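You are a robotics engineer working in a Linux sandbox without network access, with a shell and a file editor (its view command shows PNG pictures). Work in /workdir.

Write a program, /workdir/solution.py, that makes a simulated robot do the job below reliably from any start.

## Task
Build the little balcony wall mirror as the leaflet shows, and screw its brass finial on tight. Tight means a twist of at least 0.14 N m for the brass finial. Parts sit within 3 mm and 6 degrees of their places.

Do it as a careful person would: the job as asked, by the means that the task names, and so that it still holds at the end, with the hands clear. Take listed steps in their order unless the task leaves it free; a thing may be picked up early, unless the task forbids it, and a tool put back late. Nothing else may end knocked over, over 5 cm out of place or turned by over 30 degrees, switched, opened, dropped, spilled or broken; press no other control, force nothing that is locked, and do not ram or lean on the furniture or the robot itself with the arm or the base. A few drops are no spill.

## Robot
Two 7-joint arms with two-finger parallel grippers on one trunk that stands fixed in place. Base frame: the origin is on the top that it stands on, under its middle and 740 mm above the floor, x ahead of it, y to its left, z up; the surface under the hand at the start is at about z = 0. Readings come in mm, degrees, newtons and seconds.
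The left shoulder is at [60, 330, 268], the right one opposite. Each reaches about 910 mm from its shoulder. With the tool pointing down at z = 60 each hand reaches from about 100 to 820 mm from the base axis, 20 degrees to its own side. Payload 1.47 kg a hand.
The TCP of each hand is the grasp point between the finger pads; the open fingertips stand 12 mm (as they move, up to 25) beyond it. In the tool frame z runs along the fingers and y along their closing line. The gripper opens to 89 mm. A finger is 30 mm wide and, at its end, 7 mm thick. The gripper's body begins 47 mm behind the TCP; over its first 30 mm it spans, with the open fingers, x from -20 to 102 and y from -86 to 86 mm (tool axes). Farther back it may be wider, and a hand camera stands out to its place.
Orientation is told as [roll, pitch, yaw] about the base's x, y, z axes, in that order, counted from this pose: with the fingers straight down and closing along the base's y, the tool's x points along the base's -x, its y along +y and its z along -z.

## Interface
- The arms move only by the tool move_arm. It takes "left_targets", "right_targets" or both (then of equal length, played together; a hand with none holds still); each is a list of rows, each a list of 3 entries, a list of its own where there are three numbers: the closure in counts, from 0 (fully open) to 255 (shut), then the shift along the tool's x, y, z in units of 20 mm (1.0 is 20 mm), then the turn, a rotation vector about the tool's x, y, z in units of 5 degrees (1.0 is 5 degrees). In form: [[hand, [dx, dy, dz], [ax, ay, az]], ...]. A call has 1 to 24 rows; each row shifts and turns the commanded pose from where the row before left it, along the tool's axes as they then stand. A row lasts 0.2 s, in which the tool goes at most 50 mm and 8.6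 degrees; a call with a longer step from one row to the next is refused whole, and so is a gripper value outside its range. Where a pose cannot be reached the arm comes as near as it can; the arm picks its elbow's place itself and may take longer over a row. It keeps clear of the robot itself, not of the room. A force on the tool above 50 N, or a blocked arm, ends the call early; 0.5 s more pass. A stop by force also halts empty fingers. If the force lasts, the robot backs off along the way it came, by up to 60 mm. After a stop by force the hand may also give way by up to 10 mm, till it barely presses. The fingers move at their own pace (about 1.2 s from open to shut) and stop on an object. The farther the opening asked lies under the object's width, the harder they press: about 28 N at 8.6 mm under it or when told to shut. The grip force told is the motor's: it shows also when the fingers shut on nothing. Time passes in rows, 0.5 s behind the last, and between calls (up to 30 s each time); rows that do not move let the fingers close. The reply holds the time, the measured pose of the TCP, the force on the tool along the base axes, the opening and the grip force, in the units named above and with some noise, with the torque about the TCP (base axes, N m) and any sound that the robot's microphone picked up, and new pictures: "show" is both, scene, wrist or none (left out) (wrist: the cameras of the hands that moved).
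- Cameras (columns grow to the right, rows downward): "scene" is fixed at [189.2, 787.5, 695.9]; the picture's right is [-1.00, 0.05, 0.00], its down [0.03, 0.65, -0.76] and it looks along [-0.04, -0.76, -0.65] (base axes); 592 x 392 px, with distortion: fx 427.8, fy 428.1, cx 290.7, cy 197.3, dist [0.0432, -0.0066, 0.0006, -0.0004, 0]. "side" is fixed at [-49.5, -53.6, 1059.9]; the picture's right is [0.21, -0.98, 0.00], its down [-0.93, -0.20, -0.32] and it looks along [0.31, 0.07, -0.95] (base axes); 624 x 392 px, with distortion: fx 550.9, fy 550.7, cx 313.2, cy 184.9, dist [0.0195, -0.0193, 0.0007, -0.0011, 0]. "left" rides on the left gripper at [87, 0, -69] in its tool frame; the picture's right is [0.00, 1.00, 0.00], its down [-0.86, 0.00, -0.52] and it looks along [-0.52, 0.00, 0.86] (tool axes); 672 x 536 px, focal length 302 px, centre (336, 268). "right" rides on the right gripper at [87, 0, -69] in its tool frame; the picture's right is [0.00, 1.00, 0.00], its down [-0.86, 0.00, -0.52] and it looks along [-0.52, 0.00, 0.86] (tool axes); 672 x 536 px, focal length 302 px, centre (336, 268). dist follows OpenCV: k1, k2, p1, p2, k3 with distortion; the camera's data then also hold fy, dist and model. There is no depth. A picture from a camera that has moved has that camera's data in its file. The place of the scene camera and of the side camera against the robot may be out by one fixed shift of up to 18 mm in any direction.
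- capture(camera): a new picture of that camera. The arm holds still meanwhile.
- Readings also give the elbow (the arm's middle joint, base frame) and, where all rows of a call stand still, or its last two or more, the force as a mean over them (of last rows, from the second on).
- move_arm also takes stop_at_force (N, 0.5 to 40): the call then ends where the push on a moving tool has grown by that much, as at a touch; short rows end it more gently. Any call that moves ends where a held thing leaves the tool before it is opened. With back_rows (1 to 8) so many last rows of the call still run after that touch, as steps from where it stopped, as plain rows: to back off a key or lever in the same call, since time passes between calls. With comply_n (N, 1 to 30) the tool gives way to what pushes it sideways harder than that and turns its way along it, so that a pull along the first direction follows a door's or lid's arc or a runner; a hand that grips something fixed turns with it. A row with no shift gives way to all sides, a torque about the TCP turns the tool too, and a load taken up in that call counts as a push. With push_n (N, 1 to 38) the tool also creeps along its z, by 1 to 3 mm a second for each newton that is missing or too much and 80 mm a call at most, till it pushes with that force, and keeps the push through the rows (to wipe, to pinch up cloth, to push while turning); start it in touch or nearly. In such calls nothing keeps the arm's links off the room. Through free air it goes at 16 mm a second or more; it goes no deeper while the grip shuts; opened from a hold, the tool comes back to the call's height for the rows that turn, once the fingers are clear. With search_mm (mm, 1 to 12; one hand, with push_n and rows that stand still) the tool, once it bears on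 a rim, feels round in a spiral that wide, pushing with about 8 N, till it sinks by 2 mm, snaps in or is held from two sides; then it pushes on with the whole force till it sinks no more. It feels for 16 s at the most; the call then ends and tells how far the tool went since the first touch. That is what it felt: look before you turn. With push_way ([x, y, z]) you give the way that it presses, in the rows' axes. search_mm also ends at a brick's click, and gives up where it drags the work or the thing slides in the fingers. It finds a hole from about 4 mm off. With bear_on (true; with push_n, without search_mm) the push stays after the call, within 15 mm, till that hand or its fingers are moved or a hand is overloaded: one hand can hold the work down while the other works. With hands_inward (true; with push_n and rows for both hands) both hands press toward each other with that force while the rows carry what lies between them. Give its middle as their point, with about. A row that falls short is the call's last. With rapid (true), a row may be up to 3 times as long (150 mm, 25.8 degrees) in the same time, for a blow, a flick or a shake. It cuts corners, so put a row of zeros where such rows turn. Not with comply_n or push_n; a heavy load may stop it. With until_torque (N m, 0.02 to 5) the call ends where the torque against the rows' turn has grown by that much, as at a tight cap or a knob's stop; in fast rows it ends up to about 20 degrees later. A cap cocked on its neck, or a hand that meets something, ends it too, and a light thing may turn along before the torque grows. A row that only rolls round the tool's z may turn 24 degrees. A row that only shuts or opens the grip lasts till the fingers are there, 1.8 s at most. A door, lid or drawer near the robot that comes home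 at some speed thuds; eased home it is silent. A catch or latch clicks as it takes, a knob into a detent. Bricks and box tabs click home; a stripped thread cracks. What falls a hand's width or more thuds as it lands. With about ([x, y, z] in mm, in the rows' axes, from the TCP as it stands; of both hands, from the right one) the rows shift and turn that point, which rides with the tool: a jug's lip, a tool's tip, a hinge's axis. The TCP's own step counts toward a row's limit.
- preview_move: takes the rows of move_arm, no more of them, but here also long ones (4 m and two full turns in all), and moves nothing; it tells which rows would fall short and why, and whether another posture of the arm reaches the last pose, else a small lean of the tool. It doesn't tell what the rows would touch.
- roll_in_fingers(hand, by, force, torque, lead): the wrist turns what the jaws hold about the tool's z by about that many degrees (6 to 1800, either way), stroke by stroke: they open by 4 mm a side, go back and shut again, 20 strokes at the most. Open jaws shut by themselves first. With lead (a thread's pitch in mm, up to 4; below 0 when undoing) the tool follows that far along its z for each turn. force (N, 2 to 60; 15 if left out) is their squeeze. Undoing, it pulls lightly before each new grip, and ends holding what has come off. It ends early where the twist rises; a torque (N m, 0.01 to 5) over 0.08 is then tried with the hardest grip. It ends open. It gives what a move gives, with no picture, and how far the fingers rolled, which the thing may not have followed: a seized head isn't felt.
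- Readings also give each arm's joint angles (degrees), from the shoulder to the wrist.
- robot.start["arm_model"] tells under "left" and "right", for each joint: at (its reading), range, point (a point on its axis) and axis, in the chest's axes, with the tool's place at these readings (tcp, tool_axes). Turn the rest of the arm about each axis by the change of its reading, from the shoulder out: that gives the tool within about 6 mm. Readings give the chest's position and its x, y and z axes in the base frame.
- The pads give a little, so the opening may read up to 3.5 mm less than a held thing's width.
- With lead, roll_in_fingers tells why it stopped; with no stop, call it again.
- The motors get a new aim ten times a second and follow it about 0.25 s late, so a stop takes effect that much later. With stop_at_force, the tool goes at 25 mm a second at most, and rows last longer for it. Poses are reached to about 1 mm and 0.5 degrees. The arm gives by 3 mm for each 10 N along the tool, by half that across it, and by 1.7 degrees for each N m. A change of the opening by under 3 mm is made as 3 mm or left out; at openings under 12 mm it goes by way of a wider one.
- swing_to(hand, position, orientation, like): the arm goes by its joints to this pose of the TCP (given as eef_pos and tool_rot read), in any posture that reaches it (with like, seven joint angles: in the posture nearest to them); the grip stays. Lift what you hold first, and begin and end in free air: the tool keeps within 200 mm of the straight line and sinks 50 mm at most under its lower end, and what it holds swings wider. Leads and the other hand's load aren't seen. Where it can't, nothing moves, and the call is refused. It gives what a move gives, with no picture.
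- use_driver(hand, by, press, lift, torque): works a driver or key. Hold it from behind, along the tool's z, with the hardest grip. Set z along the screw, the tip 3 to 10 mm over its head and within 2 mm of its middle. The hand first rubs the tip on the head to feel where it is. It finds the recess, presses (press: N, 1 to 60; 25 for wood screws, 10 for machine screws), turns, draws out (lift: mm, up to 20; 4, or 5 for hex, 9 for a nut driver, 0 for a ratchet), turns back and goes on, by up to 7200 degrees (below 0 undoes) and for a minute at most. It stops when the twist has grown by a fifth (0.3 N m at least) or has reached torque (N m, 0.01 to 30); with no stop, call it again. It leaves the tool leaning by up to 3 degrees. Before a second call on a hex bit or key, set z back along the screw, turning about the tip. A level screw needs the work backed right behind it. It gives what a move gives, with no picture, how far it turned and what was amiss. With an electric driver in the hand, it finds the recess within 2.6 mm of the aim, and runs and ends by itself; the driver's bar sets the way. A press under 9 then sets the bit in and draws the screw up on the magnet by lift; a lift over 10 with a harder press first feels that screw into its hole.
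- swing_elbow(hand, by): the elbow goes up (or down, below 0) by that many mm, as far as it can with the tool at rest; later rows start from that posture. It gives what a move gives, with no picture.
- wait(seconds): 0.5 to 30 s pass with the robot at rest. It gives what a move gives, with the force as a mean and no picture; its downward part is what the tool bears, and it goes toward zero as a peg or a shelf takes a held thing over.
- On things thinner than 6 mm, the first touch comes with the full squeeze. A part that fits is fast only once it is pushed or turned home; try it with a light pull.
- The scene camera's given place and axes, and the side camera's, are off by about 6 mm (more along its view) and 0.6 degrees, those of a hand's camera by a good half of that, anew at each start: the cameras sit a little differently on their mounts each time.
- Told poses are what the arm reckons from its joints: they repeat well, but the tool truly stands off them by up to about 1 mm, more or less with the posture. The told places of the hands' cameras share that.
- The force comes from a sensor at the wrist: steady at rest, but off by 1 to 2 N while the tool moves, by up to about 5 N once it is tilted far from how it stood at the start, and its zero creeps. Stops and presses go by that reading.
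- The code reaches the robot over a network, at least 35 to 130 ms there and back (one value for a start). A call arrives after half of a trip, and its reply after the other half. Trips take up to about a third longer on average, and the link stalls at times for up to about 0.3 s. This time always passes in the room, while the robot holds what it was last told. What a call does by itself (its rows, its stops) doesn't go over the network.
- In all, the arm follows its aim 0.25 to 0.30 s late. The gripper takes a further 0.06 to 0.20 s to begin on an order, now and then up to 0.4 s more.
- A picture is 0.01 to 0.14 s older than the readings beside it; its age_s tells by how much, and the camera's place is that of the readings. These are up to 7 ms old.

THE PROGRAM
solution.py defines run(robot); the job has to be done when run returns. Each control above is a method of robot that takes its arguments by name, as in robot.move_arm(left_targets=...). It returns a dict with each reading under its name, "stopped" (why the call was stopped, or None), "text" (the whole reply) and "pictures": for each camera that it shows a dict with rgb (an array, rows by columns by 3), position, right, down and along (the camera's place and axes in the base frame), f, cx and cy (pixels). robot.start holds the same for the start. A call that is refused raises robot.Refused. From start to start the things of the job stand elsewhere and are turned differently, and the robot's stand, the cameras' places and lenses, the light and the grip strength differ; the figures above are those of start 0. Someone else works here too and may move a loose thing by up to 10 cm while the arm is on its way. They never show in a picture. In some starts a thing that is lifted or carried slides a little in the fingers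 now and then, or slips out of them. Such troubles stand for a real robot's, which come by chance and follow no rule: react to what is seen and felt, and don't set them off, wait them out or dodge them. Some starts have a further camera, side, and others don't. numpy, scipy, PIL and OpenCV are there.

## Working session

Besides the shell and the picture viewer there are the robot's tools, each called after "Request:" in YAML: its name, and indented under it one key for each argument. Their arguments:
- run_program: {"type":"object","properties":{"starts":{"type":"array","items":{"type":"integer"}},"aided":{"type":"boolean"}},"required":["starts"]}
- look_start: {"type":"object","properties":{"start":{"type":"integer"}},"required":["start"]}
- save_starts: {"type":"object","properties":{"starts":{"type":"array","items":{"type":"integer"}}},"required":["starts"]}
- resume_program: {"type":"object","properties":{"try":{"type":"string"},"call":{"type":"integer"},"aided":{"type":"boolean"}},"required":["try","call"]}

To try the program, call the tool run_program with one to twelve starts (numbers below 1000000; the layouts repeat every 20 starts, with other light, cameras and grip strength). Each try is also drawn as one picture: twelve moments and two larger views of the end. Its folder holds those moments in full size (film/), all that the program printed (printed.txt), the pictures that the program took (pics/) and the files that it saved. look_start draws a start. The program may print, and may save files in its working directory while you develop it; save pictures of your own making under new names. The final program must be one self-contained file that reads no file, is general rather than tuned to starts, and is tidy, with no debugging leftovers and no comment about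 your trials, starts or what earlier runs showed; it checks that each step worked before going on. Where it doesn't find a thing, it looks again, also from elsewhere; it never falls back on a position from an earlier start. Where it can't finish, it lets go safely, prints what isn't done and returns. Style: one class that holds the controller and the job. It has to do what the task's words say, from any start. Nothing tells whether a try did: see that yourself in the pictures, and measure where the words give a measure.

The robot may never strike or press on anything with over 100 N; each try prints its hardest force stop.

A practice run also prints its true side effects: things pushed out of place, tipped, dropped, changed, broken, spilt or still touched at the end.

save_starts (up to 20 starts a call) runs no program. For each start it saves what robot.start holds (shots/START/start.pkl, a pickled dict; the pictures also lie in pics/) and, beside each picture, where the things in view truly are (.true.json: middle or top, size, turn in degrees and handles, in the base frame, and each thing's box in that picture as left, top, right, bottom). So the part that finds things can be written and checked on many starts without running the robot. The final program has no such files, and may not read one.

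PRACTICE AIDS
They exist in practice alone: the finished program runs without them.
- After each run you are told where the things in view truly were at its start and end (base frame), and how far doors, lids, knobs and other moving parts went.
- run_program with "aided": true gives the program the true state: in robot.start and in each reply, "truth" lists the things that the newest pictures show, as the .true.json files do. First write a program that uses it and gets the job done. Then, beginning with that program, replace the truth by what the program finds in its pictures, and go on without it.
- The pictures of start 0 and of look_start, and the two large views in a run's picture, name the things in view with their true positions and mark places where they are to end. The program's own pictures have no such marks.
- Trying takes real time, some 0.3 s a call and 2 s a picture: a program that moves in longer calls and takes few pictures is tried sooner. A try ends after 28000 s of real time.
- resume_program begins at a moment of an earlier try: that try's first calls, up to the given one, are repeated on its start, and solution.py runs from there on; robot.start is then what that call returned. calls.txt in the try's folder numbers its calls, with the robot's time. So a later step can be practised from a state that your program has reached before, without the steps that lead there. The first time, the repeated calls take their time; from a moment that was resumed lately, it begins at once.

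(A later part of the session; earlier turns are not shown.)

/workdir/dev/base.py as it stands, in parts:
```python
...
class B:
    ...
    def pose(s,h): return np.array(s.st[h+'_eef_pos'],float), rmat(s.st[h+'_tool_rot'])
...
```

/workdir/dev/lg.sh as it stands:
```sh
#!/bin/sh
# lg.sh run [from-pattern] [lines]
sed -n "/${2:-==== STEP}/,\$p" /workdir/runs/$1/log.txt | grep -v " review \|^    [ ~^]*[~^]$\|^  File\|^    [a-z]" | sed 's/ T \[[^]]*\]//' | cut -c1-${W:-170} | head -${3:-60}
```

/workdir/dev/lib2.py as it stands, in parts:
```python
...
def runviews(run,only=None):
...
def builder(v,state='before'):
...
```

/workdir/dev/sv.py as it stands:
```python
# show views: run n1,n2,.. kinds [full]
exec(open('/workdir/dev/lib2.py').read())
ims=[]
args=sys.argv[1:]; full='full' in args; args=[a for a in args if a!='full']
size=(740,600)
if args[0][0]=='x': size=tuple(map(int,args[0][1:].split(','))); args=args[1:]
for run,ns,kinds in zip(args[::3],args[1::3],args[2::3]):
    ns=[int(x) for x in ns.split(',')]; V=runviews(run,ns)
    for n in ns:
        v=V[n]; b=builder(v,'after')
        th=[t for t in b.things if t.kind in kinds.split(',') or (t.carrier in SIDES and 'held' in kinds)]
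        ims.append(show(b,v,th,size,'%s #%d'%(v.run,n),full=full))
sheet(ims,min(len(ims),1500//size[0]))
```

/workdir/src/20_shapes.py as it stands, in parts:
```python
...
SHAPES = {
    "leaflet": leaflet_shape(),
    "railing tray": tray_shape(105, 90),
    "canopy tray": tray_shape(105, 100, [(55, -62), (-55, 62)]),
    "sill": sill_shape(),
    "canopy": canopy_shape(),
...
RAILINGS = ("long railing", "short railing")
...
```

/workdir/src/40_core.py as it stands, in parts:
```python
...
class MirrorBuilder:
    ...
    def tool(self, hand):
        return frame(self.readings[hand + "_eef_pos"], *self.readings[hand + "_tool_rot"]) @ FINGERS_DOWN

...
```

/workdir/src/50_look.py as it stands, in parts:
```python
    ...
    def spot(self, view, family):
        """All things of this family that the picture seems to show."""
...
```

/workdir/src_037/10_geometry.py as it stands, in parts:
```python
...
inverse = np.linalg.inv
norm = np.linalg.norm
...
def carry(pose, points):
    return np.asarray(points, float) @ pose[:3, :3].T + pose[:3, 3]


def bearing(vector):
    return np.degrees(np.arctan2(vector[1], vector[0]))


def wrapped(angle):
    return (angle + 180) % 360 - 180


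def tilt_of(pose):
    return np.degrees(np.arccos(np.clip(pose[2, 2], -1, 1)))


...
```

View /workdir/pics/a.png

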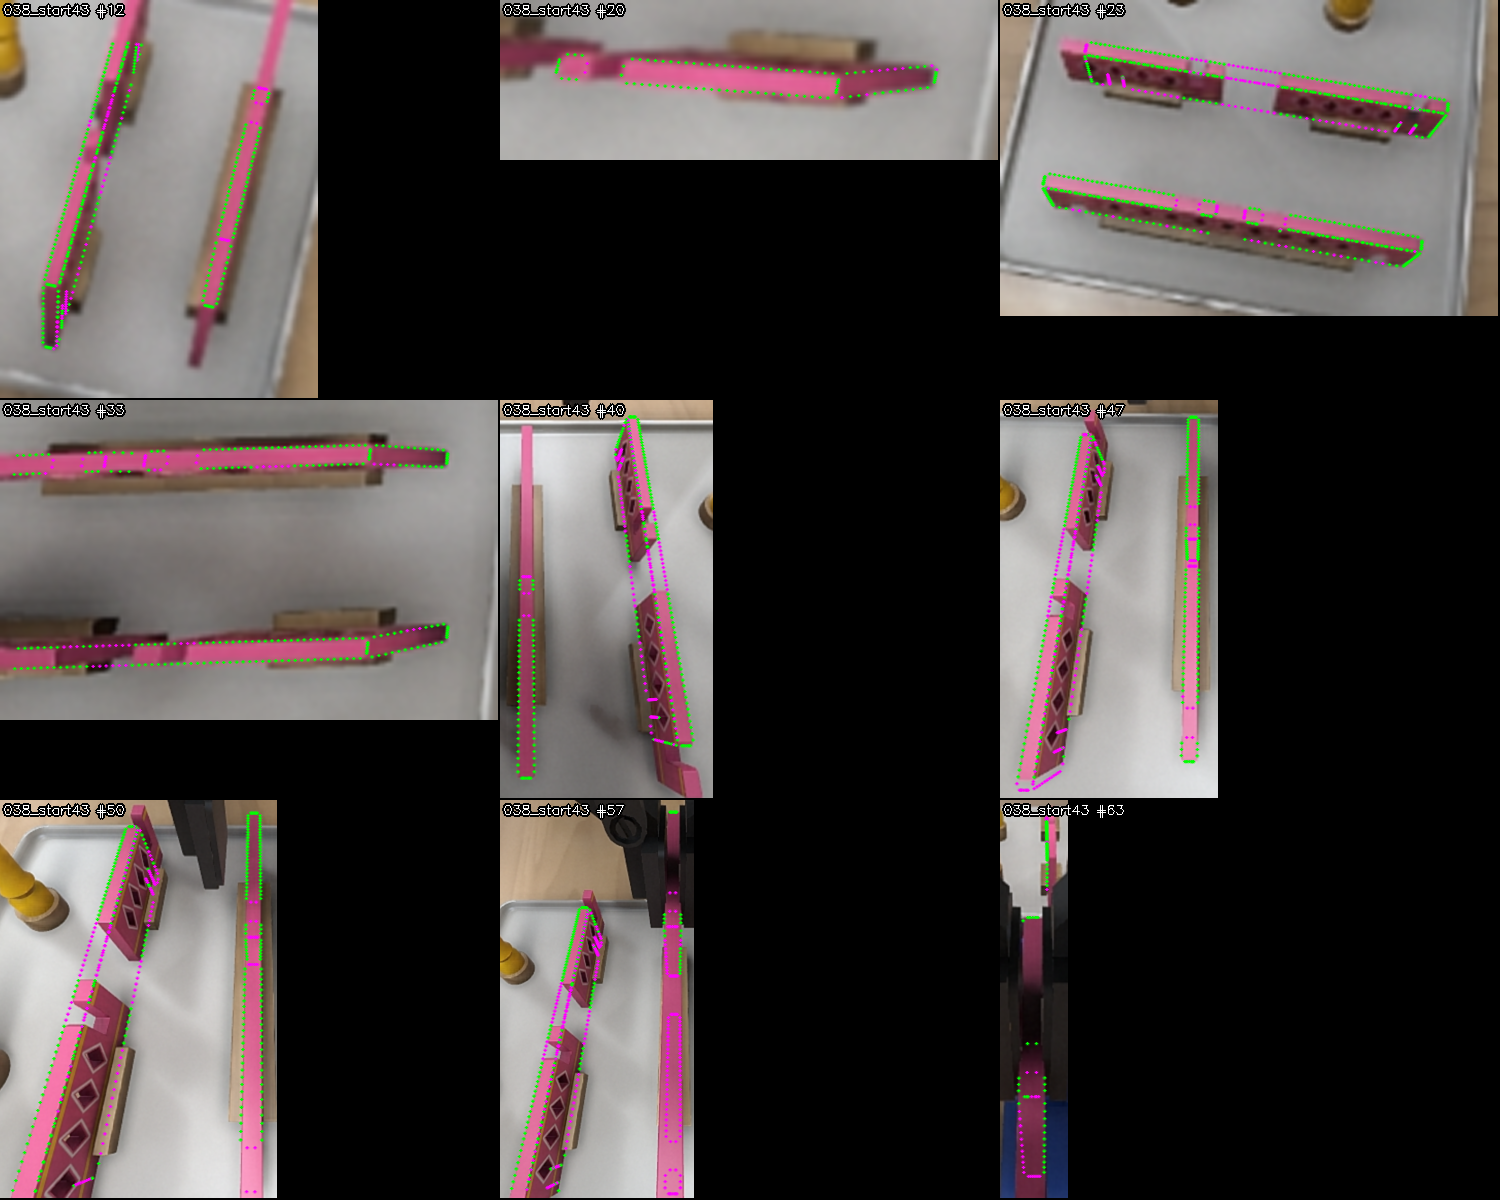

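```bash
cd /workdir; cat > dev/t40.py <<'E'
exec(open('/workdir/dev/lib2.py').read())
V=runviews('038_start43',[3,5,8,12,14,16,18,20,23,25,27,29,31,33,40,47,50])
for n,v in V.items():
    b=builder(v,'after')
    T=[x for x in v.truth if 'railing' in x['name'] and 'tray' not in x['name']]
    out=[]
    for t in b.spot(v,RAILINGS):
        c=carry(t.pose,SHAPES[t.kind].middle); x=min([x for x in T if x['name']==t.kind] or [None],key=lambda x:norm(c-x['centre']) if x else 0)
        out.append('%s %.2f e%.0f,%.0f'%(t.kind[:5],t.trust,norm(c-x['centre']) if x else -1,wrapped(bearing(t.pose[:3,0])-x['yaw']) if x else 0))
    print(n,' | '.join(out))
E
python3 dev/t40.py
```

```text
3 long  0.76 e7,-180 | long  0.76 e7,-180 | long  0.76 e7,-180 | long  0.76 e7,-180 | long  0.76 e7,-180 | long  0.76 e7,-180 | long  0.76 e7,-180 | long  0.76 e7,-180
5 long  0.60 e62,-180 | long  0.60 e62,-180 | long  0.60 e62,-180 | long  0.60 e62,-180 | long  0.60 e62,-180 | long  0.60 e62,-180 | long  0.60 e62,-180 | long  0.60 e62,-180
8 long  0.95 e8,-180 | long  0.95 e9,-180 | long  0.94 e8,-180 | long  0.72 e15,180
12 long  0.99 e7,-180 | long  0.99 e7,-180 | long  0.99 e7,-180 | long  0.99 e7,-180 | long  0.75 e60,-180 | long  0.75 e60,-180 | long  0.75 e60,-180 | long  0.75 e60,-180 | short 0.84 e73,0 | short 0.84 e73,-180 | short 0.84 e73,0 | short 0.84 e73,0 | short 0.84 e73,-180 | short 0.84 e73,-180 | short 0.84 e73,0 | short 0.84 e73,-180 | short 0.82 e7,0 | short 0.82 e7,0 | short 0.82 e7,0 | short 0.80 e6,180 | short 0.80 e6,180 | short 0.80 e6,180 | short 0.57 e38,-0 | short 0.55 e37,180
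14 long  0.80 e1,-180 | long  0.80 e1,-180 | long  0.80 e1,-180 | long  0.80 e1,-180 | long  0.80 e1,-180 | long  0.80 e1,-180 | long  0.80 e1,-180 | long  0.60 e59,180 | short 0.82 e1,1 | short 0.82 e1,1 | short 0.82 e1,1 | short 0.74 e1,-179 | short 0.74 e1,-179 | short 0.74 e1,-179 | short 0.75 e61,-0 | short 0.73 e61,180 | short 0.74 e61,-0 | short 0.74 e61,180
16 short 0.79 e1,-0 | short 0.80 e1,-0 | short 0.79 e1,-0 | short 0.81 e1,-0 | short 0.80 e1,-0 | short 0.76 e1,-180 | short 0.74 e1,180 | short 0.76 e1,180 | short 0.76 e1,180 | short 0.76 e1,180 | short 0.76 e1,-180 | short 0.75 e1,-0
18 
20 long  0.81 e58,180 | long  0.81 e58,180 | long  0.81 e58,180 | long  0.81 e58,180 | long  0.81 e58,180 | long  0.81 e58,180 | long  0.63 e61,-180 | long  0.61 e63,180 | short 0.78 e70,-180 | short 0.77 e70,0 | short 0.90 e2,0 | short 0.82 e63,0 | short 0.80 e63,-180 | short 0.89 e2,0 | short 0.89 e2,0 | short 0.90 e2,0 | short 0.84 e2,180 | short 0.84 e2,180 | short 0.84 e2,180 | short 0.84 e2,180 | short 0.60 e12,-2 | short 0.58 e16,178 | short 0.67 e41,-179
23 long  0.64 e60,-180 | long  0.63 e61,-180 | long  0.63 e61,-180 | long  0.64 e60,-180 | long  0.64 e60,-180 | long  0.64 e60,-180 | long  0.64 e60,-180 | long  0.65 e60,-180 | short 0.91 e1,-0 | short 0.91 e1,-0 | short 0.84 e0,0 | short 0.84 e0,0 | short 0.79 e0,-180 | short 0.79 e0,-180 | short 0.88 e60,0 | short 0.83 e60,-180 | short 0.83 e60,-180 | short 0.83 e60,-180 | short 0.77 e1,180 | short 0.77 e1,180 | short 0.83 e60,-180 | short 0.78 e60,0 | short 0.78 e60,0 | short 0.78 e60,0
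25 
27 long  0.59 e60,-180 | long  0.59 e60,-180 | long  0.59 e60,-180 | long  0.59 e60,-180 | long  0.59 e60,-180 | long  0.59 e60,-180 | long  0.59 e60,-180 | long  0.59 e60,-180 | short 0.78 e1,0 | short 0.78 e1,0 | short 0.69 e1,-180 | short 0.69 e1,-180 | short 0.72 e60,-0 | short 0.75 e0,0 | short 0.75 e0,0 | short 0.71 e60,-0 | short 0.71 e60,-0 | short 0.70 e60,180 | short 0.70 e60,180 | short 0.70 e60,180 | short 0.73 e1,-180 | short 0.73 e1,-180
29 long  0.67 e60,-180 | long  0.67 e60,-180 | long  0.67 e60,-180 | long  0.67 e60,-180 | long  0.67 e60,-180 | short 0.70 e1,0 | short 0.71 e1,0 | short 0.75 e1,180 | short 0.75 e1,-180 | short 0.76 e1,-180 | short 0.74 e1,-180 | short 0.71 e1,0 | short 0.71 e1,0 | short 0.75 e1,-180 | short 0.70 e1,0
31 long  0.87 e2,-180 | long  0.87 e2,-180 | long  0.87 e2,-180 | long  0.87 e2,-180 | long  0.87 e2,-180
33 long  0.87 e1,180 | long  0.87 e1,180 | long  0.86 e60,180 | long  0.86 e60,180 | long  0.86 e60,180 | long  0.61 e24,180 | long  0.67 e62,180 | long  0.66 e63,180 | short 0.95 e1,-0 | short 0.95 e1,-0 | short 0.95 e1,-0 | short 0.82 e60,-180 | short 0.82 e60,-0 | short 0.90 e1,180 | short 0.90 e1,180 | short 0.90 e1,180 | short 0.72 e62,0 | short 0.73 e62,0 | short 0.66 e64,-180 | short 0.65 e69,-179 | short 0.68 e77,-0 | short 0.66 e76,-180 | short 0.71 e10,-1 | short 0.70 e10,178
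40 long  0.99 e1,-180 | long  0.53 e63,180 | short 0.86 e60,-180 | short 0.86 e60,0 | short 0.86 e60,-180 | short 0.86 e60,0 | short 0.86 e60,-180 | short 0.86 e60,0 | short 0.86 e60,-180 | short 0.86 e60,0 | short 0.74 e1,-0 | short 0.73 e1,0 | short 0.73 e1,0 | short 0.73 e1,0 | short 0.67 e1,180 | short 0.66 e1,-180 | short 0.66 e1,-180 | short 0.65 e1,-180
47 long  0.99 e1,-180 | long  0.99 e1,-180 | long  0.99 e1,-180 | long  0.99 e1,-180 | short 0.84 e59,-0 | short 0.85 e59,180 | short 0.77 e73,-180 | short 0.77 e73,0 | short 0.76 e62,-0 | short 0.76 e62,180 | short 0.73 e1,0 | short 0.73 e1,0 | short 0.75 e1,0 | short 0.75 e1,0 | short 0.75 e1,0 | short 0.66 e1,-180 | short 0.66 e1,-180 | short 0.64 e1,-180 | short 0.64 e1,-180 | short 0.64 e1,-180
50 long  1.00 e1,180 | short 0.77 e60,-0 | short 0.77 e61,180 | short 0.80 e67,180 | short 0.77 e62,180 | short 0.76 e62,-0 | short 0.81 e67,-0 | short 0.77 e60,-0 | short 0.77 e60,180 | short 0.77 e1,-0 | short 0.69 e1,180 | short 0.68 e1,0 | short 0.68 e1,0 | short 0.68 e1,0 | short 0.60 e1,-180 | short 0.61 e1,-180
```

```bash
cd /workdir; python3 dev/sv.py x500,400 038_start44 52,58,64,70,75,81 'held' full; sed -n '/STEP 0/,/#72/p' runs/038_start44/log.txt | cut -c1-200 | head -12; sed -n 40,75p runs/038_start44/calls.txt | cut -c1-150
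```

```text
==== STEP 0 short railing t79
plan left seat short railing [309.8 229.8   4.6] y-91.2 t0.4 1.2s 4 previews cost 7.0 tool [310.1 258.9  49.7] hd -91 lean -15 local [-29.1   0.   45.1]
#42 review left 2.2s: leal:0.94 rait:1.00(e4,0,0) cant:1.00 sils:0.90 canc:0.98 lonr:0.67 shor:1.00 shor:0.97 pilp:0.79 pilp:0.81 domd:0.96 finf:0.94
#45 review left 2.0s: leal:0.94 rait:1.00(e4,0,0) cant:1.00 sils:0.90 canc:0.98 lonr:0.62 shor:1.00 shor:0.96 pilp:0.87 pilp:0.81 domd:0.96 finf:0.94
#52 hold short railing m0.21 s1.00 m0.29 s1.00 wide0.96 [-0.9, -0.1, 9.8, 0.3, 7.7, -0.2] gap 6.1
#58 hold short railing m0.22 s1.00 m0.25 s1.00 wide0.78 [0.8, -0.3, 15.0, -0.1, -2.6, 0.0] gap 6.1
#58 sill True 0.91 [-0.48, 0.99, 0.79, 0.02, 0.33, 0.18] z-0.49
#64 hold short railing m0.33 s1.00 m0.34 s1.00 wide0.84 [-3.6, 0.2, -0.9, 0.2, 12.8, 0.4] gap 6.1
#64 sill True 0.95 [-0.23, -0.22, -0.19, -0.16, -0.03, -0.09] z-0.67
#70 hold short railing m0.72 s1.00 m0.74 s1.00  [0.4, -0.2, 0.1, 0.0, -0.1, -0.2] gap 6.1
#70 sill True 0.95 [0.46, 0.35, 0.24, 0.11, -0.0, 0.06] z-0.44
SETBACK #72 RuntimeError: the left hand is stopped on its way | add add insert line_up move
40 85.5 s move_arm
41 90.9 s swing_to
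42 90.9 s capture
43 93.3 s preview_move
44 94.7 s move_arm
45 94.8 s capture
46 97.0 s preview_move
47 97.8 s move_arm
48 99.8 s move_arm
49 101.2 s move_arm
50 102.6 s move_arm
51 103.6 s move_arm
52 103.6 s capture
53 104.3 s preview_move
54 104.4 s preview_move
55 106.1 s move_arm
56 111.3 s swing_to
57 112.5 s move_arm
58 112.5 s capture
59 113.4 s preview_move
60 113.5 s preview_move
61 114.7 s move_arm
62 115.6 s swing_to
63 116.8 s move_arm
64 116.8 s capture
65 117.6 s preview_move
66 117.7 s preview_move
67 119.0 s move_arm
68 120.0 s swing_to
69 121.2 s move_arm
70 121.2 s capture
71 121.4 s preview_move
72 124.8 s move_arm
73 128.6 s move_arm
74 132.4 s move_arm
75 132.5 s capture
```

View /workdir/pics/a.png

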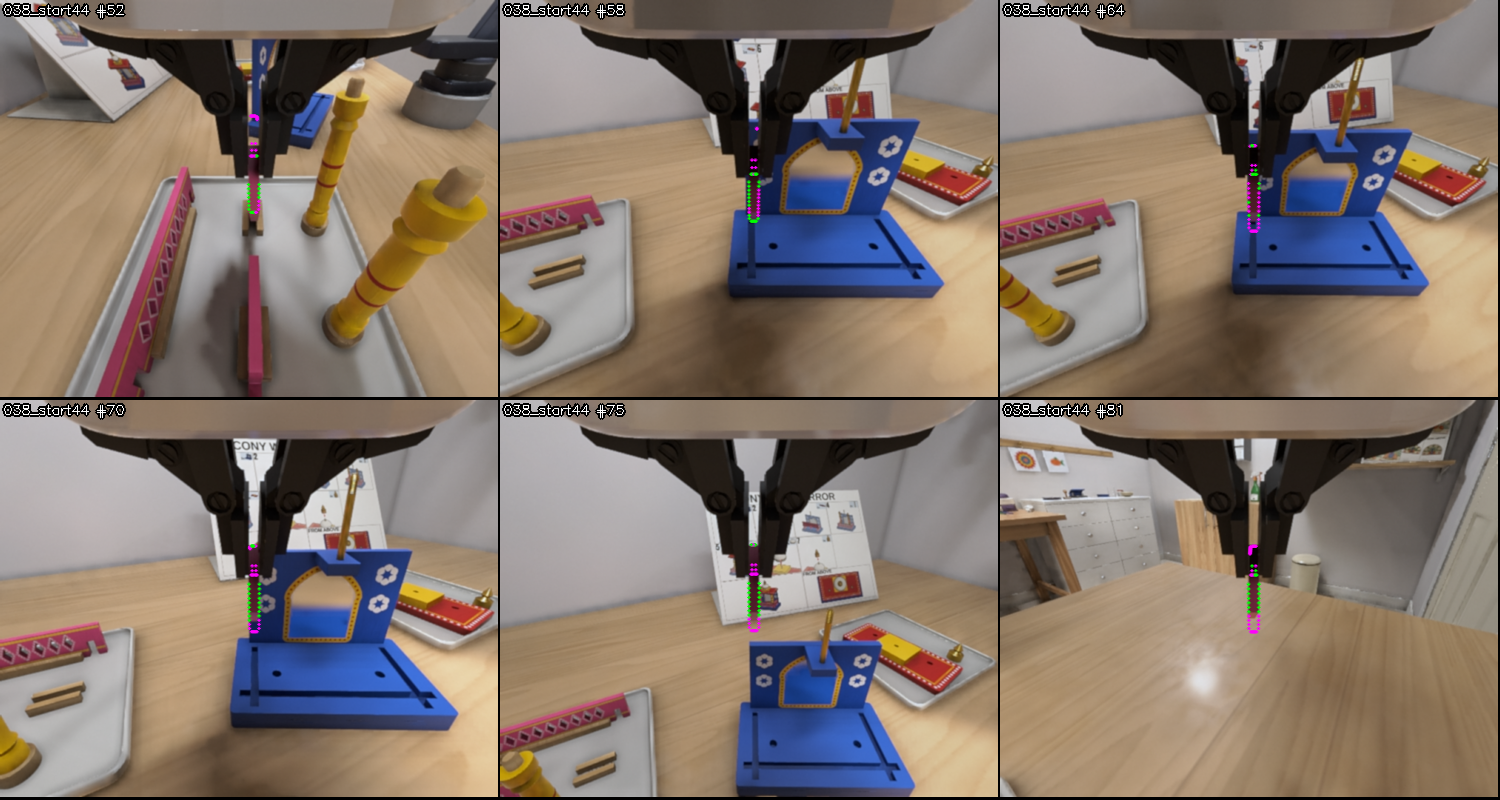

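View /workdir/runs/038_start44/film.png

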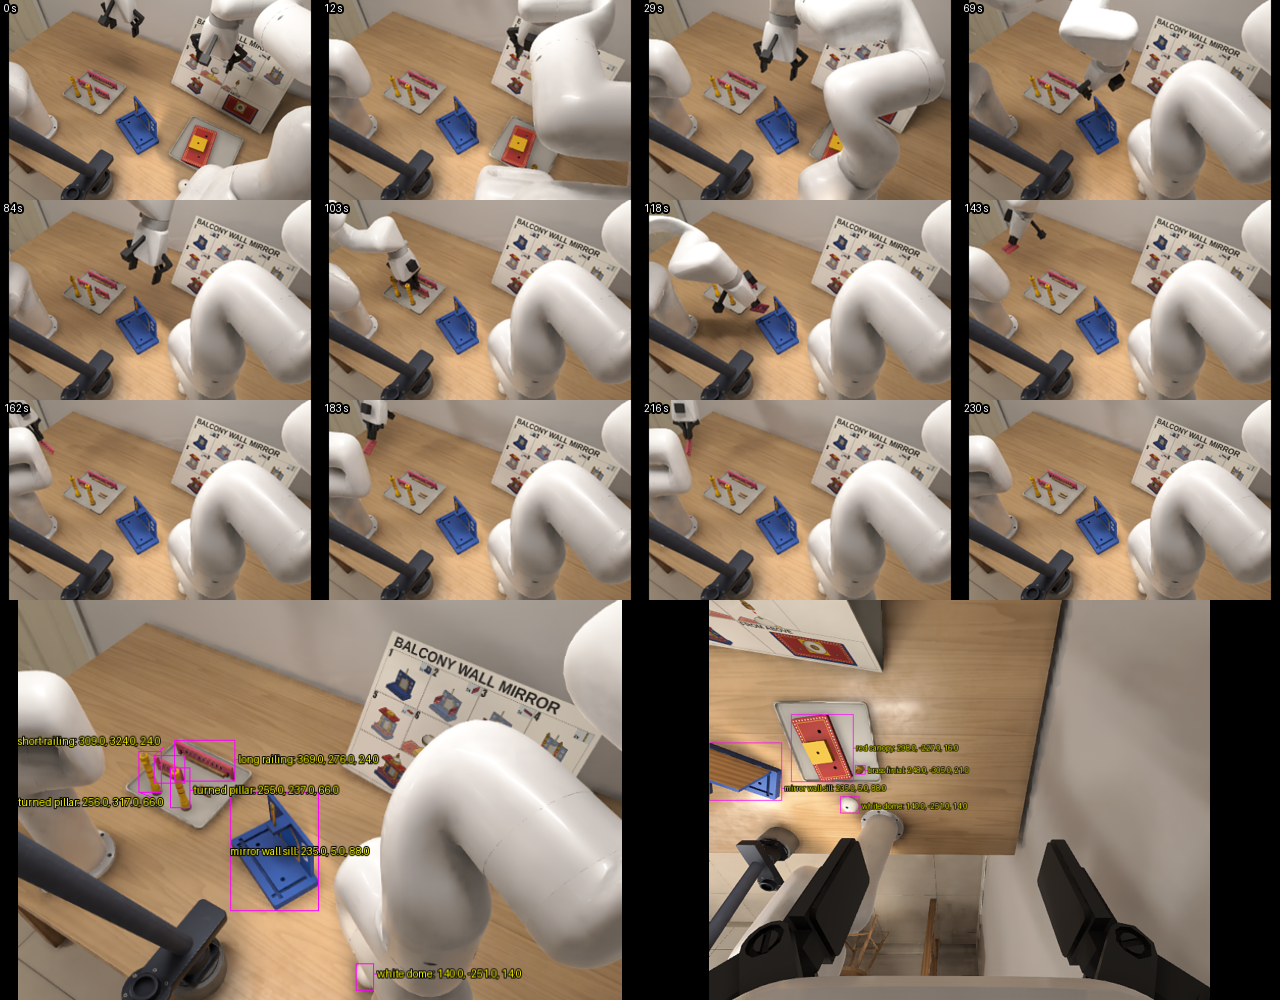

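```bash
cd /workdir; cat > dev/t41.py <<'E'
exec(open('/workdir/dev/lib2.py').read())
V=runviews('038_start44',[45,52,58,64,70,75,81,87])
for n,v in V.items():
    T=[x for x in v.truth if x['name']=='short railing']
    x=min(T,key=lambda x:norm(v.tool[:3,3]-x['centre']))
    L=[p for k,p,c,t in v.after if k=='short railing']; p=min(L,key=lambda p:norm(p[:3,3]-v.tool[:3,3]))
    print(n,'lean %.0f'%np.degrees(np.arcsin(v.tool[2,0])),'true mid in tool',carry(inverse(v.tool),x['centre']),{k:x[k] for k in x if k in('tilt','yaw','size')},'believed',carry(inverse(v.tool)@p,(0,0,19)),'tilt %.0f'%tilt_of(p), v.readings['left_force'],v.readings['left_torque'])
print(x)
E
python3 dev/t41.py; grep -h "hold .*railing" runs/03[2-8]*/log.txt | grep wide | head -20;  grep -h "^plan .*short railing" runs/03[2-8]*/log.txt | sed 's/.*lean//' | sort | uniq -c | sort -rn
```

```text
45 lean -15 true mid in tool [-14.18   0.26  62.6 ] {'size': [72.0, 6.0, 38.0], 'yaw': -91.0, 'tilt': 0} believed [-12.22  -0.14  61.99] tilt 0 [-0.2, -0.3, 0.6] [0.07, -0.01, 0.02]
52 lean -15 true mid in tool [-0.62 -0.25 58.38] {'size': [72.0, 6.0, 38.0], 'yaw': -93.0, 'tilt': 53} believed [-18.19  -0.35  45.56] tilt 8 [0.0, 0.4, 0.9] [0.0, 0.03, 0.0]
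58 lean -23 true mid in tool [ 0.72 -1.31 58.42] {'size': [72.0, 6.0, 38.0], 'yaw': -27.0, 'tilt': 45} believed [-19.5   -0.54  59.67] tilt 3 [0.1, 0.2, 0.2] [-0.02, 0.03, -0.02]
64 lean -20 true mid in tool [ 0.73 -1.22 57.9 ] {'size': [72.0, 6.0, 38.0], 'yaw': -26.0, 'tilt': 48} believed [-9.4  -0.65 61.58] tilt 13 [-0.2, 0.4, -0.2] [-0.05, -0.01, -0.03]
70 lean -33 true mid in tool [ 0.94 -1.12 58.33] {'size': [72.0, 6.0, 38.0], 'yaw': -25.0, 'tilt': 36} believed [-9.08 -0.83 61.69] tilt 0 [0.2, -0.1, 0.3] [0.01, 0.05, -0.03]
75 lean -33 true mid in tool [ 0.42 -1.   57.72] {'size': [72.0, 6.0, 38.0], 'yaw': -25.0, 'tilt': 35} believed [-9.86 -0.63 61.42] tilt 1 [0.2, 0.1, -0.2] [-0.03, 0.02, -0.04]
81 lean -32 true mid in tool [-0.57  0.53 57.96] {'size': [72.0, 6.0, 38.0], 'yaw': 120.0, 'tilt': 34} believed [-8.96 -0.87 61.75] tilt 1 [0.0, 0.2, -0.8] [0.02, 0.03, 0.02]
87 lean -33 true mid in tool [ 0.74  1.34 58.35] {'size': [72.0, 6.0, 38.0], 'yaw': 151.0, 'tilt': 35} believed [-9.12 -0.65 61.68] tilt 0 [-0.1, 0.2, -0.5] [0.0, 0.04, 0.04]
{'name': 'short railing', 'centre': [348.0, 524.0, 117.0], 'size': [72.0, 6.0, 38.0], 'yaw': 151.0, 'tilt': 35, 'foot_top_z': [81.0, 153.0]}
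#52 hold short railing m0.21 s1.00 m0.29 s1.00 wide0.96 [-0.9, -0.1, 9.8, 0.3, 7.7, -0.2] gap 6.1
#58 hold short railing m0.22 s1.00 m0.25 s1.00 wide0.78 [0.8, -0.3, 15.0, -0.1, -2.6, 0.0] gap 6.1
#64 hold short railing m0.33 s1.00 m0.34 s1.00 wide0.84 [-3.6, 0.2, -0.9, 0.2, 12.8, 0.4] gap 6.1
     26  -15 local [-29.1   0.   45.1]
     16  0 local [-25.    0.   45.7]
     11  0 local [-10.    0.   45.7]
      9  -0 local [-25.    0.   45.7]
      5  -25 local [ 6.6 -0.  44.2]
      4  -10 local [-18.7   0.   45.4]
      4  -0 local [-10.    0.   45.7]
      3  25 local [ 6.6  0.  44.2]
      3  -10 local [-21.7   0.   45.4]
      2  10 local [-19.3   0.   45.4]
      2  -25 local [-6.6  0.  44.2]
      2  -25 local [-16.6   0.   44.2]
      1 plan right seat short railing [316.1 375.8   5. ] y-76.0 t0.1 1.3s 0 previews None
      1 plan right seat short railing [315.6 376.3   5.2] y-76.3 t0.1 3.1s 1 previews None
      1 plan right seat short railing [309.4 324.2   5.3] y-91.0 t0.0 2.2s 0 previews None
      1 plan right seat short railing [279.  251.9   5.5] y-79.9 t0.0 0.6s 0 previews None
      1 plan right seat short railing [278.7 252.2   4.8] y-79.5 t0.1 0.9s 0 previews None
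      1 plan right seat short railing [277.9 271.2   5.1] y-85.3 t0.1 1.2s 0 previews None
      1 plan right seat short railing [275.   49.1   4.8] y-96.9 t0.1 3.8s 2 previews None
      1 plan right seat short railing [274.5  48.5   5.6] y-96.9 t0.3 1.1s 0 previews None
      1 plan right seat short railing [265.3 276.7   5.3] y-102.5 t0.1 1.2s 0 previews None
      1 plan right seat short railing [216.2 324.4   5.3] y-89.6 t0.1 2.3s 1 previews None
      1 plan right seat short railing [216.2 229.6   4.7] y-89.9 t0.2 0.7s 0 previews None
      1 plan right seat short railing [216.  229.6   4.7] y-89.8 t0.1 2.3s 2 previews None
      1 plan right seat short railing [215.9 324.1   5.1] y-89.7 t0.1 2.3s 1 previews None
      1 plan right seat short railing [215.7 325.1   5.3] y-90.0 t0.2 0.5s 0 previews None
      1 plan right seat short railing [215.7 324.5   4.6] y-89.7 t0.1 2.3s 3 previews None
      1 plan right seat short railing [215.7 323.6   4.4] y-89.9 t0.2 0.5s 0 previews None
      1 plan right seat short railing [215.6 324.1   4.2] y-89.7 t0.2 2.2s 1 previews None
      1 plan right seat short railing [215.5 323.6   4.7] y-90.0 t0.1 0.5s 0 previews None
      1 plan left seat short railing [316.1 375.8   5. ] y-76.0 t0.1 1.5s 0 previews None
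      1 plan left seat short railing [315.6 376.3   5.2] y-76.3 t0.1 3.5s 0 previews None
      1 plan left seat short railing [285.4 145.2   4.9] y-96.6 t0.4 4.4s 0 previews None
      1 plan left seat short railing [279.  251.9   5.5] y-79.9 t0.0 0.6s 0 previews None
      1 plan left seat short railing [277.9 271.2   5.1] y-85.3 t0.1 1.4s 0 previews None
      1 plan left seat short railing [275.   49.1   4.8] y-96.9 t0.1 2.9s 0 previews None
      1 plan left seat short railing [274.5  48.5   5.6] y-96.9 t0.3 0.8s 0 previews None
      1 plan left seat short railing [216.2 324.4   5.3] y-89.6 t0.1 4.5s 0 previews None
      1 plan left seat short railing [216.2 229.6   4.7] y-89.9 t0.2 1.1s 0 previews None
      1 plan left seat short railing [216.  229.6   4.7] y-89.8 t0.1 4.1s 0 previews None
      1 plan left seat short railing [215.9 324.1   5.1] y-89.7 t0.1 4.7s 0 previews None
      1 plan left seat short railing [215.7 325.1   5.3] y-90.0 t0.2 1.6s 0 previews None
      1 plan left seat short railing [215.7 324.5   4.6] y-89.7 t0.1 4.2s 0 previews None
      1 plan left seat short railing [215.7 323.6   4.4] y-89.9 t0.2 1.6s 0 previews None
      1 plan left seat short railing [215.6 324.1   4.2] y-89.7 t0.2 4.3s 0 previews None
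      1 plan left seat short railing [215.5 323.6   4.7] y-90.0 t0.1 1.6s 0 previews None
      1  25 local [-16.6   0.   44.2]
      1  10 local [-24.7   0.   45.4]
      1  -35 local [-9.   0.  42.8]
      1  -35 local [-25.    0.   42.8]
      1  -20 local [-30.4   0.   44.7]
      1  -20 local [-27.4   0.   44.7]
      1  -15 local [-26.1   0.   45.1]
      1  -0 local [-22.    0.   45.7]
      1  -0 local [-16.    0.   45.7]
```

```bash
cd /workdir; W=250 dev/lg.sh 038_start55 "STEP 7" 12; grep -n "review" runs/038_start55/log.txt | tail -3 | cut -c1-200; for s in 59 41 42 53 48; do echo == $s; grep -B3 SETBACK runs/038_start$s/log.txt | grep -v review | cut -c1-330; done
```

```text
==== STEP 7 finial t434
plan right seat finial [ 122.1 -218.6    9.6] y34.6 t90.0 0.0s 0 previews None
plan left seat finial [ 122.1 -218.6    9.6] y34.6 t90.0 0.0s 0 previews None
plan right land finial [ 122.1 -218.6    9.6] y34.6 t90.0 1.4s 6 previews cost 25.1 tool [ 124.5 -216.9   33. ] hd -145 lean -15 local [23.3  0.   2.9]
plan left land finial [ 122.1 -218.6    9.6] y34.6 t90.0 0.6s 0 previews None
plan right seat finial [ 122.  -219.     9.6] y33.9 t90.0 0.0s 0 previews None
plan left seat finial [ 122.  -219.     9.6] y33.9 t90.0 0.0s 0 previews None
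plan right land finial [ 122.  -219.     9.6] y33.9 t90.0 1.2s 4 previews cost 25.2 tool [ 129.6 -213.9   33.2] hd -146 lean -30 local [23.6  0.   9.1]
plan left land finial [ 122.  -219.     9.6] y33.9 t90.0 0.6s 0 previews None
#368 hold finial m0.79 s1.00 m0.78 s1.00  [-0.3, 0.2, -0.2, 0.0, 0.1, 0.0] gap 20.7
#369 hold finial m0.79 s1.00 m0.78 s1.00  [-0.0, 0.0, 0.0, -0.0, 0.0, -0.0] gap 20.7
leads_on True [180.  -26.3   9.6] y89.9 t90.0 1.1s
197:plan right seat finial [62.2  6.  13.9] y99.3 t112.0 0.0s 0 previews None
198:plan left land finial [62.2  6.  13.9] y99.3 t112.0 0.2s 0 previews None
199:plan right land finial [62.2  6.  13.9] y99.3 t112.0 0.2s 0 previews None
== 59
#323 hold finial m0.97 s1.00 m0.97 s1.00  [0.0, -0.0, 0.0, -0.0, -0.0, 0.0] gap 31.7
leads_on True [ 340.  -546.3    9.9] y89.8 t90.1 1.1s
   #326 t416 swing_to {} -> [ 244.3 -234.3   95.9] F [-0.1  0.6 -0.4] gap 0.0 | stopped (right hand): the held thing left the tool; the commanded pose is now the measured one | 
SETBACK #326 RuntimeError: the right hand is stopped on its way | add add fetch set_aside travel swing
== 41
   REFUSED swing_to it found no way there; nothing moved
   REFUSED swing_to it found no way there; nothing moved
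   #22 t31 move_arm {} -> [211.8 174.2 331.4] F [0.  0.1 0. ] gap 88.8 | None | right hand out of reach, approached as far as the arm can: row 2 (row 2: the arm would meet the other arm; short by 10.0 mm and 0.0 degrees)
SETBACK #22 RuntimeError: the right hand falls short | survey survey look_from travel move play
== 42
#346 hold finial m0.81 s1.00 m0.81 s1.00  [-0.1, 0.0, 0.0, 0.0, 0.0, -0.0] gap 20.9
leads_on True [431.9 185.9   9.6] y60.1 t90.0 1.1s
   #350 t419 swing_to {} -> [419.2 136.8 141. ] F [1.1 1.6 0.2] gap 0.0 | stopped (left hand): the held thing left the tool; the commanded pose is now the measured one | head pan, tilt: [14.8, 69.6] heard: thud
SETBACK #350 RuntimeError: the left hand is stopped on its way | add add fetch set_aside travel swing
== 53
   REFUSED swing_to it found no way there; nothing moved
   REFUSED swing_to it found no way there; nothing moved
   #337 t371 move_arm {} -> [ 128.5 -155.3  300.7] F [0.  0.1 0.1] gap 36.1 | None | left hand out of reach, approached as far as the arm can: row 2 (row 2: the arm would meet the other arm; short by 4.0 mm and 0.0 degrees)
SETBACK #337 RuntimeError: the left hand falls short | add add fetch pick travel move play
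== 48
SETBACK #117 RuntimeError: the left hand cannot come down to the short railing | add add fetch pick find_again
--
SETBACK #129 RuntimeError: the left hand cannot come down to the short railing | add add fetch pick find_again
```

```bash
cd /workdir; W=250 dev/lg.sh 038_start55 "leads_on" 24 | grep -v "previews None"; grep -h "^plan .*land finial" runs/03[2-8]*/log.txt | grep -v None| sed 's/.*hd [-0-9]* //' | sort | uniq -c | sort -rn | head -30; for r in runs/03[2-8]*; do n=$(grep -c "held thing left" $r/log.txt); [ $n -gt 0 ] && { echo $r; grep -B6 "held thing left" $r/log.txt | grep "^plan.*cost\|held thing\|hold" | cut -c1-210; }; done
```

```text
leads_on True [180.  10.   0.] y-120.3 t0.1 0.1s
PRESS short railing short 4.8 at [176.4, 4.2, 44.0] F [0.1, 0.2, 0.4] #70
plan left seat short railing [179.6   9.8  -0.6] y-120.0 t0.0 0.1s 4 previews cost 2.8 tool [184.6  18.5  45.1] hd -120 lean 0 local [-10.    0.   45.7]
#91 hold short railing m0.86 s1.00 m0.85 s1.00  [-0.1, -0.3, -0.2, -0.1, 0.0, -0.3] gap 5.9
#97 hold short railing m0.89 s1.00 m0.90 s1.00  [0.2, -0.0, 0.1, -0.0, -0.2, 0.1] gap 5.9
#97 sill True 0.97 [-0.59, 0.36, -0.19, -0.06, 0.17, 0.09] z-0.14
#100 hold short railing m0.83 s1.00 m0.82 s1.00  [-0.2, -0.1, -0.1, 0.1, 0.2, 0.3] gap 5.9
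#100 sill True 0.98 [0.43, 0.02, 0.0, 0.17, -0.18, -0.12] z-0.14
PRESS short railing short 0.2 at [358.2, -64.8, 61.6] F [0.2, 0.7, 0.1] #104
PRESS short railing short 0.5 at [357.4, -64.6, 59.5] F [0.1, 0.3, 0.1] #106
PRESS short railing short 4.7 at [357.0, -64.8, 56.2] F [0.1, 0.3, 0.4] #107
#108 hold short railing m0.80 s0.90 m0.80 s0.90  [-0.1, 0.1, 0.1, 0.0, -0.2, -0.1] gap 5.9
#112 SEAT short railing True m0.98 s0.90 [-0.0, -0.2, -0.2, -0.2, -0.3, -0.2, 0.2]
STASH 1 call 112
==== STEP 1 short railing t160
plan left seat short railing [261.7 345.8   4.7] y-80.2 t0.3 0.3s 4 previews cost 4.4 tool [257.8 367.3  50.1] hd -80 lean -10 local [-21.7   0.   45.4]
#132 hold short railing m0.95 s1.00 m0.95 s1.00  [-0.3, 0.2, -0.1, 0.0, 0.1, -0.3] gap 5.9
#138 hold short railing m0.81 s1.00 m0.93 s1.00  [-0.5, 0.0, -0.0, -0.1, 2.5, -0.0] gap 5.9
#138 sill True 0.91 [0.17, -0.83, 0.29, -0.16, -0.04, 0.24] z0.27
#141 hold short railing m0.94 s1.00 m0.94 s1.00  [0.1, -0.0, -0.1, 0.0, -0.1, -0.0] gap 5.9
#141 sill True 0.94 [0.0, -0.06, -0.18, 0.11, -0.19, -0.15] z0.09
PRESS short railing short -0.6 at [390.5, 63.8, 59.7] F [0.1, 0.4, 0.4] #145
PRESS short railing short -0.2 at [389.8, 63.5, 58.4] F [0.5, 1.0, 0.1] #147
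PRESS short railing short 4.8 at [389.8, 63.0, 55.9] F [-0.2, 0.3, 0.9] #148
     18 lean 0 local [21.5  0.  17. ]
     14 lean -22 local [21.5  0.  -3. ]
     12 lean 60 local [-19.4   0.   20.6]
     11 lean -0 local [21.5  0.  17. ]
      7 lean -37 local [23.3  0.   2.9]
      7 lean -30 local [23.6  0.   9.1]
      6 lean -15 local [-23.3   0.   11.1]
      4 lean 0 local [21.5  0.  -3. ]
      4 lean -8 local [-23.6   0.    4.9]
      4 lean -30 local [ 10. -20.  16.]
      3 lean 23 local [22.3  0.  -1.1]
      3 lean 0 local [-21.5   0.   -3. ]
      3 lean -30 local [-23.6   0.    4.9]
      3 lean -15 local [10. 20. 16.]
      3 lean -0 local [-21.5   0.   -3. ]
      2 lean 7 local [-23.3   0.   11.1]
      2 lean 30 local [-23.6   0.    9.1]
      2 lean 22 local [-21.5   0.   -3. ]
      2 lean -30 local [10. 20. 16.]
      2 lean -15 local [23.3  0.   2.9]
      2 lean -0 local [21.5  0.  -3. ]
      2 lean -0 local [-21.5   0.    7. ]
      1 lean 60 local [-10.  20.  16.]
      1 lean 15 local [23.3  0.  11.1]
      1 lean -15 local [-5.6  0.  27.8]
      1 lean -15 local [ 4.1  0.  30.3]
      1 lean -0 local [17.5  0.  17. ]
      1 lean -0 local [-10.    0.   28.5]
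runs/032_start18
plan right land finial [ 129.6 -235.1    9.9] y-42.4 t90.1 2.0s 9 previews cost 28.4 tool [ 142.4 -244.9   32.2] hd -132 lean -30 local [ 10. -20.  16.]
#439 hold finial m0.98 s1.00 m0.98 s1.00  [-1.0, -0.2, -0.5, 0.1, -0.0, -0.1] gap 31.5
#440 hold finial m0.97 s1.00 m0.98 s1.00  [0.0, 0.0, 0.0, -0.0, 0.0, -0.0] gap 31.5
   #444 t569 move_arm {'stop_at_force': 6} -> [ 369.7 -560.6   46.8] F [ 0.1 -0.1  0.7] gap 0.0 | stopped in row 3 (right hand): the held thing left the tool; the commanded pose is now the measured one | 
plan right land finial [ 388.3 -650.6   -0.3] y13.0 t0.1 7.2s 4 previews cost 9.3 tool [ 393.7 -642.1   28.2] hd -122 lean -0 local [-10.    0.   28.5]
#559 hold finial m0.01 s1.00 m0.01 s1.00 wide0.27 [0.0, 0.0, -0.0, 0.0, 0.0, -0.0] gap 19.9
SETBACK #559 RuntimeError: the finial lies in the fingers in no known way | add add fetch pick grip check_hold check_hold
   #560 t749 move_arm {'stop_at_force': 10} -> [ 393.2 -642.    88.4] F [0.7 0.4 0.1] gap 0.0 | stopped in row 1 (right hand): the held thing left the tool; the commanded pose is now the measured one | 
runs/036_start18
#335 hold finial m0.98 s1.00 m0.97 s1.00  [-0.9, -0.6, -0.4, 0.1, -0.0, -0.1] gap 31.5
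#336 hold finial m0.98 s1.00 m0.98 s1.00  [0.0, 0.0, 0.0, -0.0, 0.0, -0.0] gap 31.5
   #339 t417 swing_to {} -> [ 331.3 -564.4  109.2] F [0.  0.4 0. ] gap 0.0 | stopped (right hand): the held thing left the tool; the commanded pose is now the measured one | heard: thud
runs/036_start20
plan right land finial [ 114.4 -173.5    9.8] y-151.4 t90.0 1.4s 4 previews cost 27.1 tool [ 104.6 -178.8   33.1] hd -151 lean -15 local [-23.3   0.   11.1]
plan left land finial [ 114.4 -173.5    9.8] y-151.4 t90.0 1.0s 5 previews cost 28.1 tool [ 110.1 -175.9   33.4] hd -151 lean -30 local [-23.6   0.    4.9]
   #316 t371 move_arm {} -> [ 104.9 -179.    47.5] F [0.7 0.7 0.6] gap 0.0 | stopped in row 4 (right hand): the held thing left the tool; the commanded pose is now the measured one | 
runs/036_start39
plan left seat long railing [368.  292.4   4.9] y79.3 t0.2 0.7s 4 previews cost 4.9 tool [374.4 326.6  50.4] hd -101 lean -10 local [-34.7   0.   45.4]
#128 hold long railing m0.96 s1.00 m0.96 s1.00  [0.0, -0.6, -0.0, -0.2, 0.2, -0.2] gap 6.0
   #131 t171 swing_to {} -> [354.8 139.6 141.7] F [0.3 0.6 0.4] gap 0.0 | stopped (left hand): the held thing left the tool; the commanded pose is now the measured one | 
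#502 hold finial m0.85 s1.00 m0.87 s1.00  [-0.3, 0.3, 0.0, -0.0, 0.1, -0.2] gap 19.5
#503 hold finial m0.85 s1.00 m0.84 s1.00  [-0.0, 0.0, -0.0, -0.0, 0.0, -0.1] gap 19.5
   #507 t603 swing_to {} -> [ 297.  -511.6   73.9] F [-1.  -0.1  1.5] gap 0.0 | stopped (right hand): the held thing left the tool; the commanded pose is now the measured one | 
runs/038_start42
plan left land finial [ 132.1 -146.9    9.2] y-119.0 t90.0 1.1s 10 previews cost 24.4 tool [ 133.6 -144.3   30.7] hd -119 lean -0 local [-21.5   0.   -3. ]
#345 hold finial m0.68 s1.00 m0.79 s1.00  [-1.4, -0.4, -1.1, 0.0, 3.2, -0.0] gap 20.9
#346 hold finial m0.81 s1.00 m0.81 s1.00  [-0.1, 0.0, 0.0, 0.0, 0.0, -0.0] gap 20.9
   #350 t419 swing_to {} -> [419.2 136.8 141. ] F [1.1 1.6 0.2] gap 0.0 | stopped (left hand): the held thing left the tool; the commanded pose is now the measured one | head pan, tilt: [14.8, 69.6] heard: thud
runs/038_start43
#613 hold short railing m0.39 s1.00 m0.62 s1.00  [-1.4, -0.0, 3.3, -0.2, 7.4, -0.1] gap 6.0
   #618 t850 swing_to {} -> [377.5 598.3 379.3] F [ 0.6  2.1 -5.2] gap 0.0 | stopped (left hand): the held thing left the tool; the commanded pose is now the measured one | heard: thud, thud
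runs/038_start55
plan left land finial [186.9 -20.3  13.1] y94.4 t111.9 1.5s 7 previews cost 24.4 tool [185.9  -6.9  33.2] hd -266 lean -8 local [-23.6   0.    4.9]
#403 hold finial m0.82 s1.00 m0.82 s1.00  [0.1, -0.5, 0.1, 0.0, 0.1, 0.0] gap 19.9
#404 hold finial m0.76 s1.00 m0.78 s1.00  [-0.0, 0.0, -0.0, -0.0, -0.0, -0.0] gap 19.9
   #407 t512 swing_to {} -> [193.   -5.6 102.7] F [-0.3  0.2 -0.2] gap 0.0 | stopped (right hand): the held thing left the tool; the commanded pose is now the measured one | 
runs/038_start59
#322 hold finial m0.97 s1.00 m0.97 s1.00  [-0.5, 0.6, -0.2, -0.1, -0.0, 0.1] gap 31.7
#323 hold finial m0.97 s1.00 m0.97 s1.00  [0.0, -0.0, 0.0, -0.0, -0.0, 0.0] gap 31.7
   #326 t416 swing_to {} -> [ 244.3 -234.3   95.9] F [-0.1  0.6 -0.4] gap 0.0 | stopped (right hand): the held thing left the tool; the commanded pose is now the measured one | 
```

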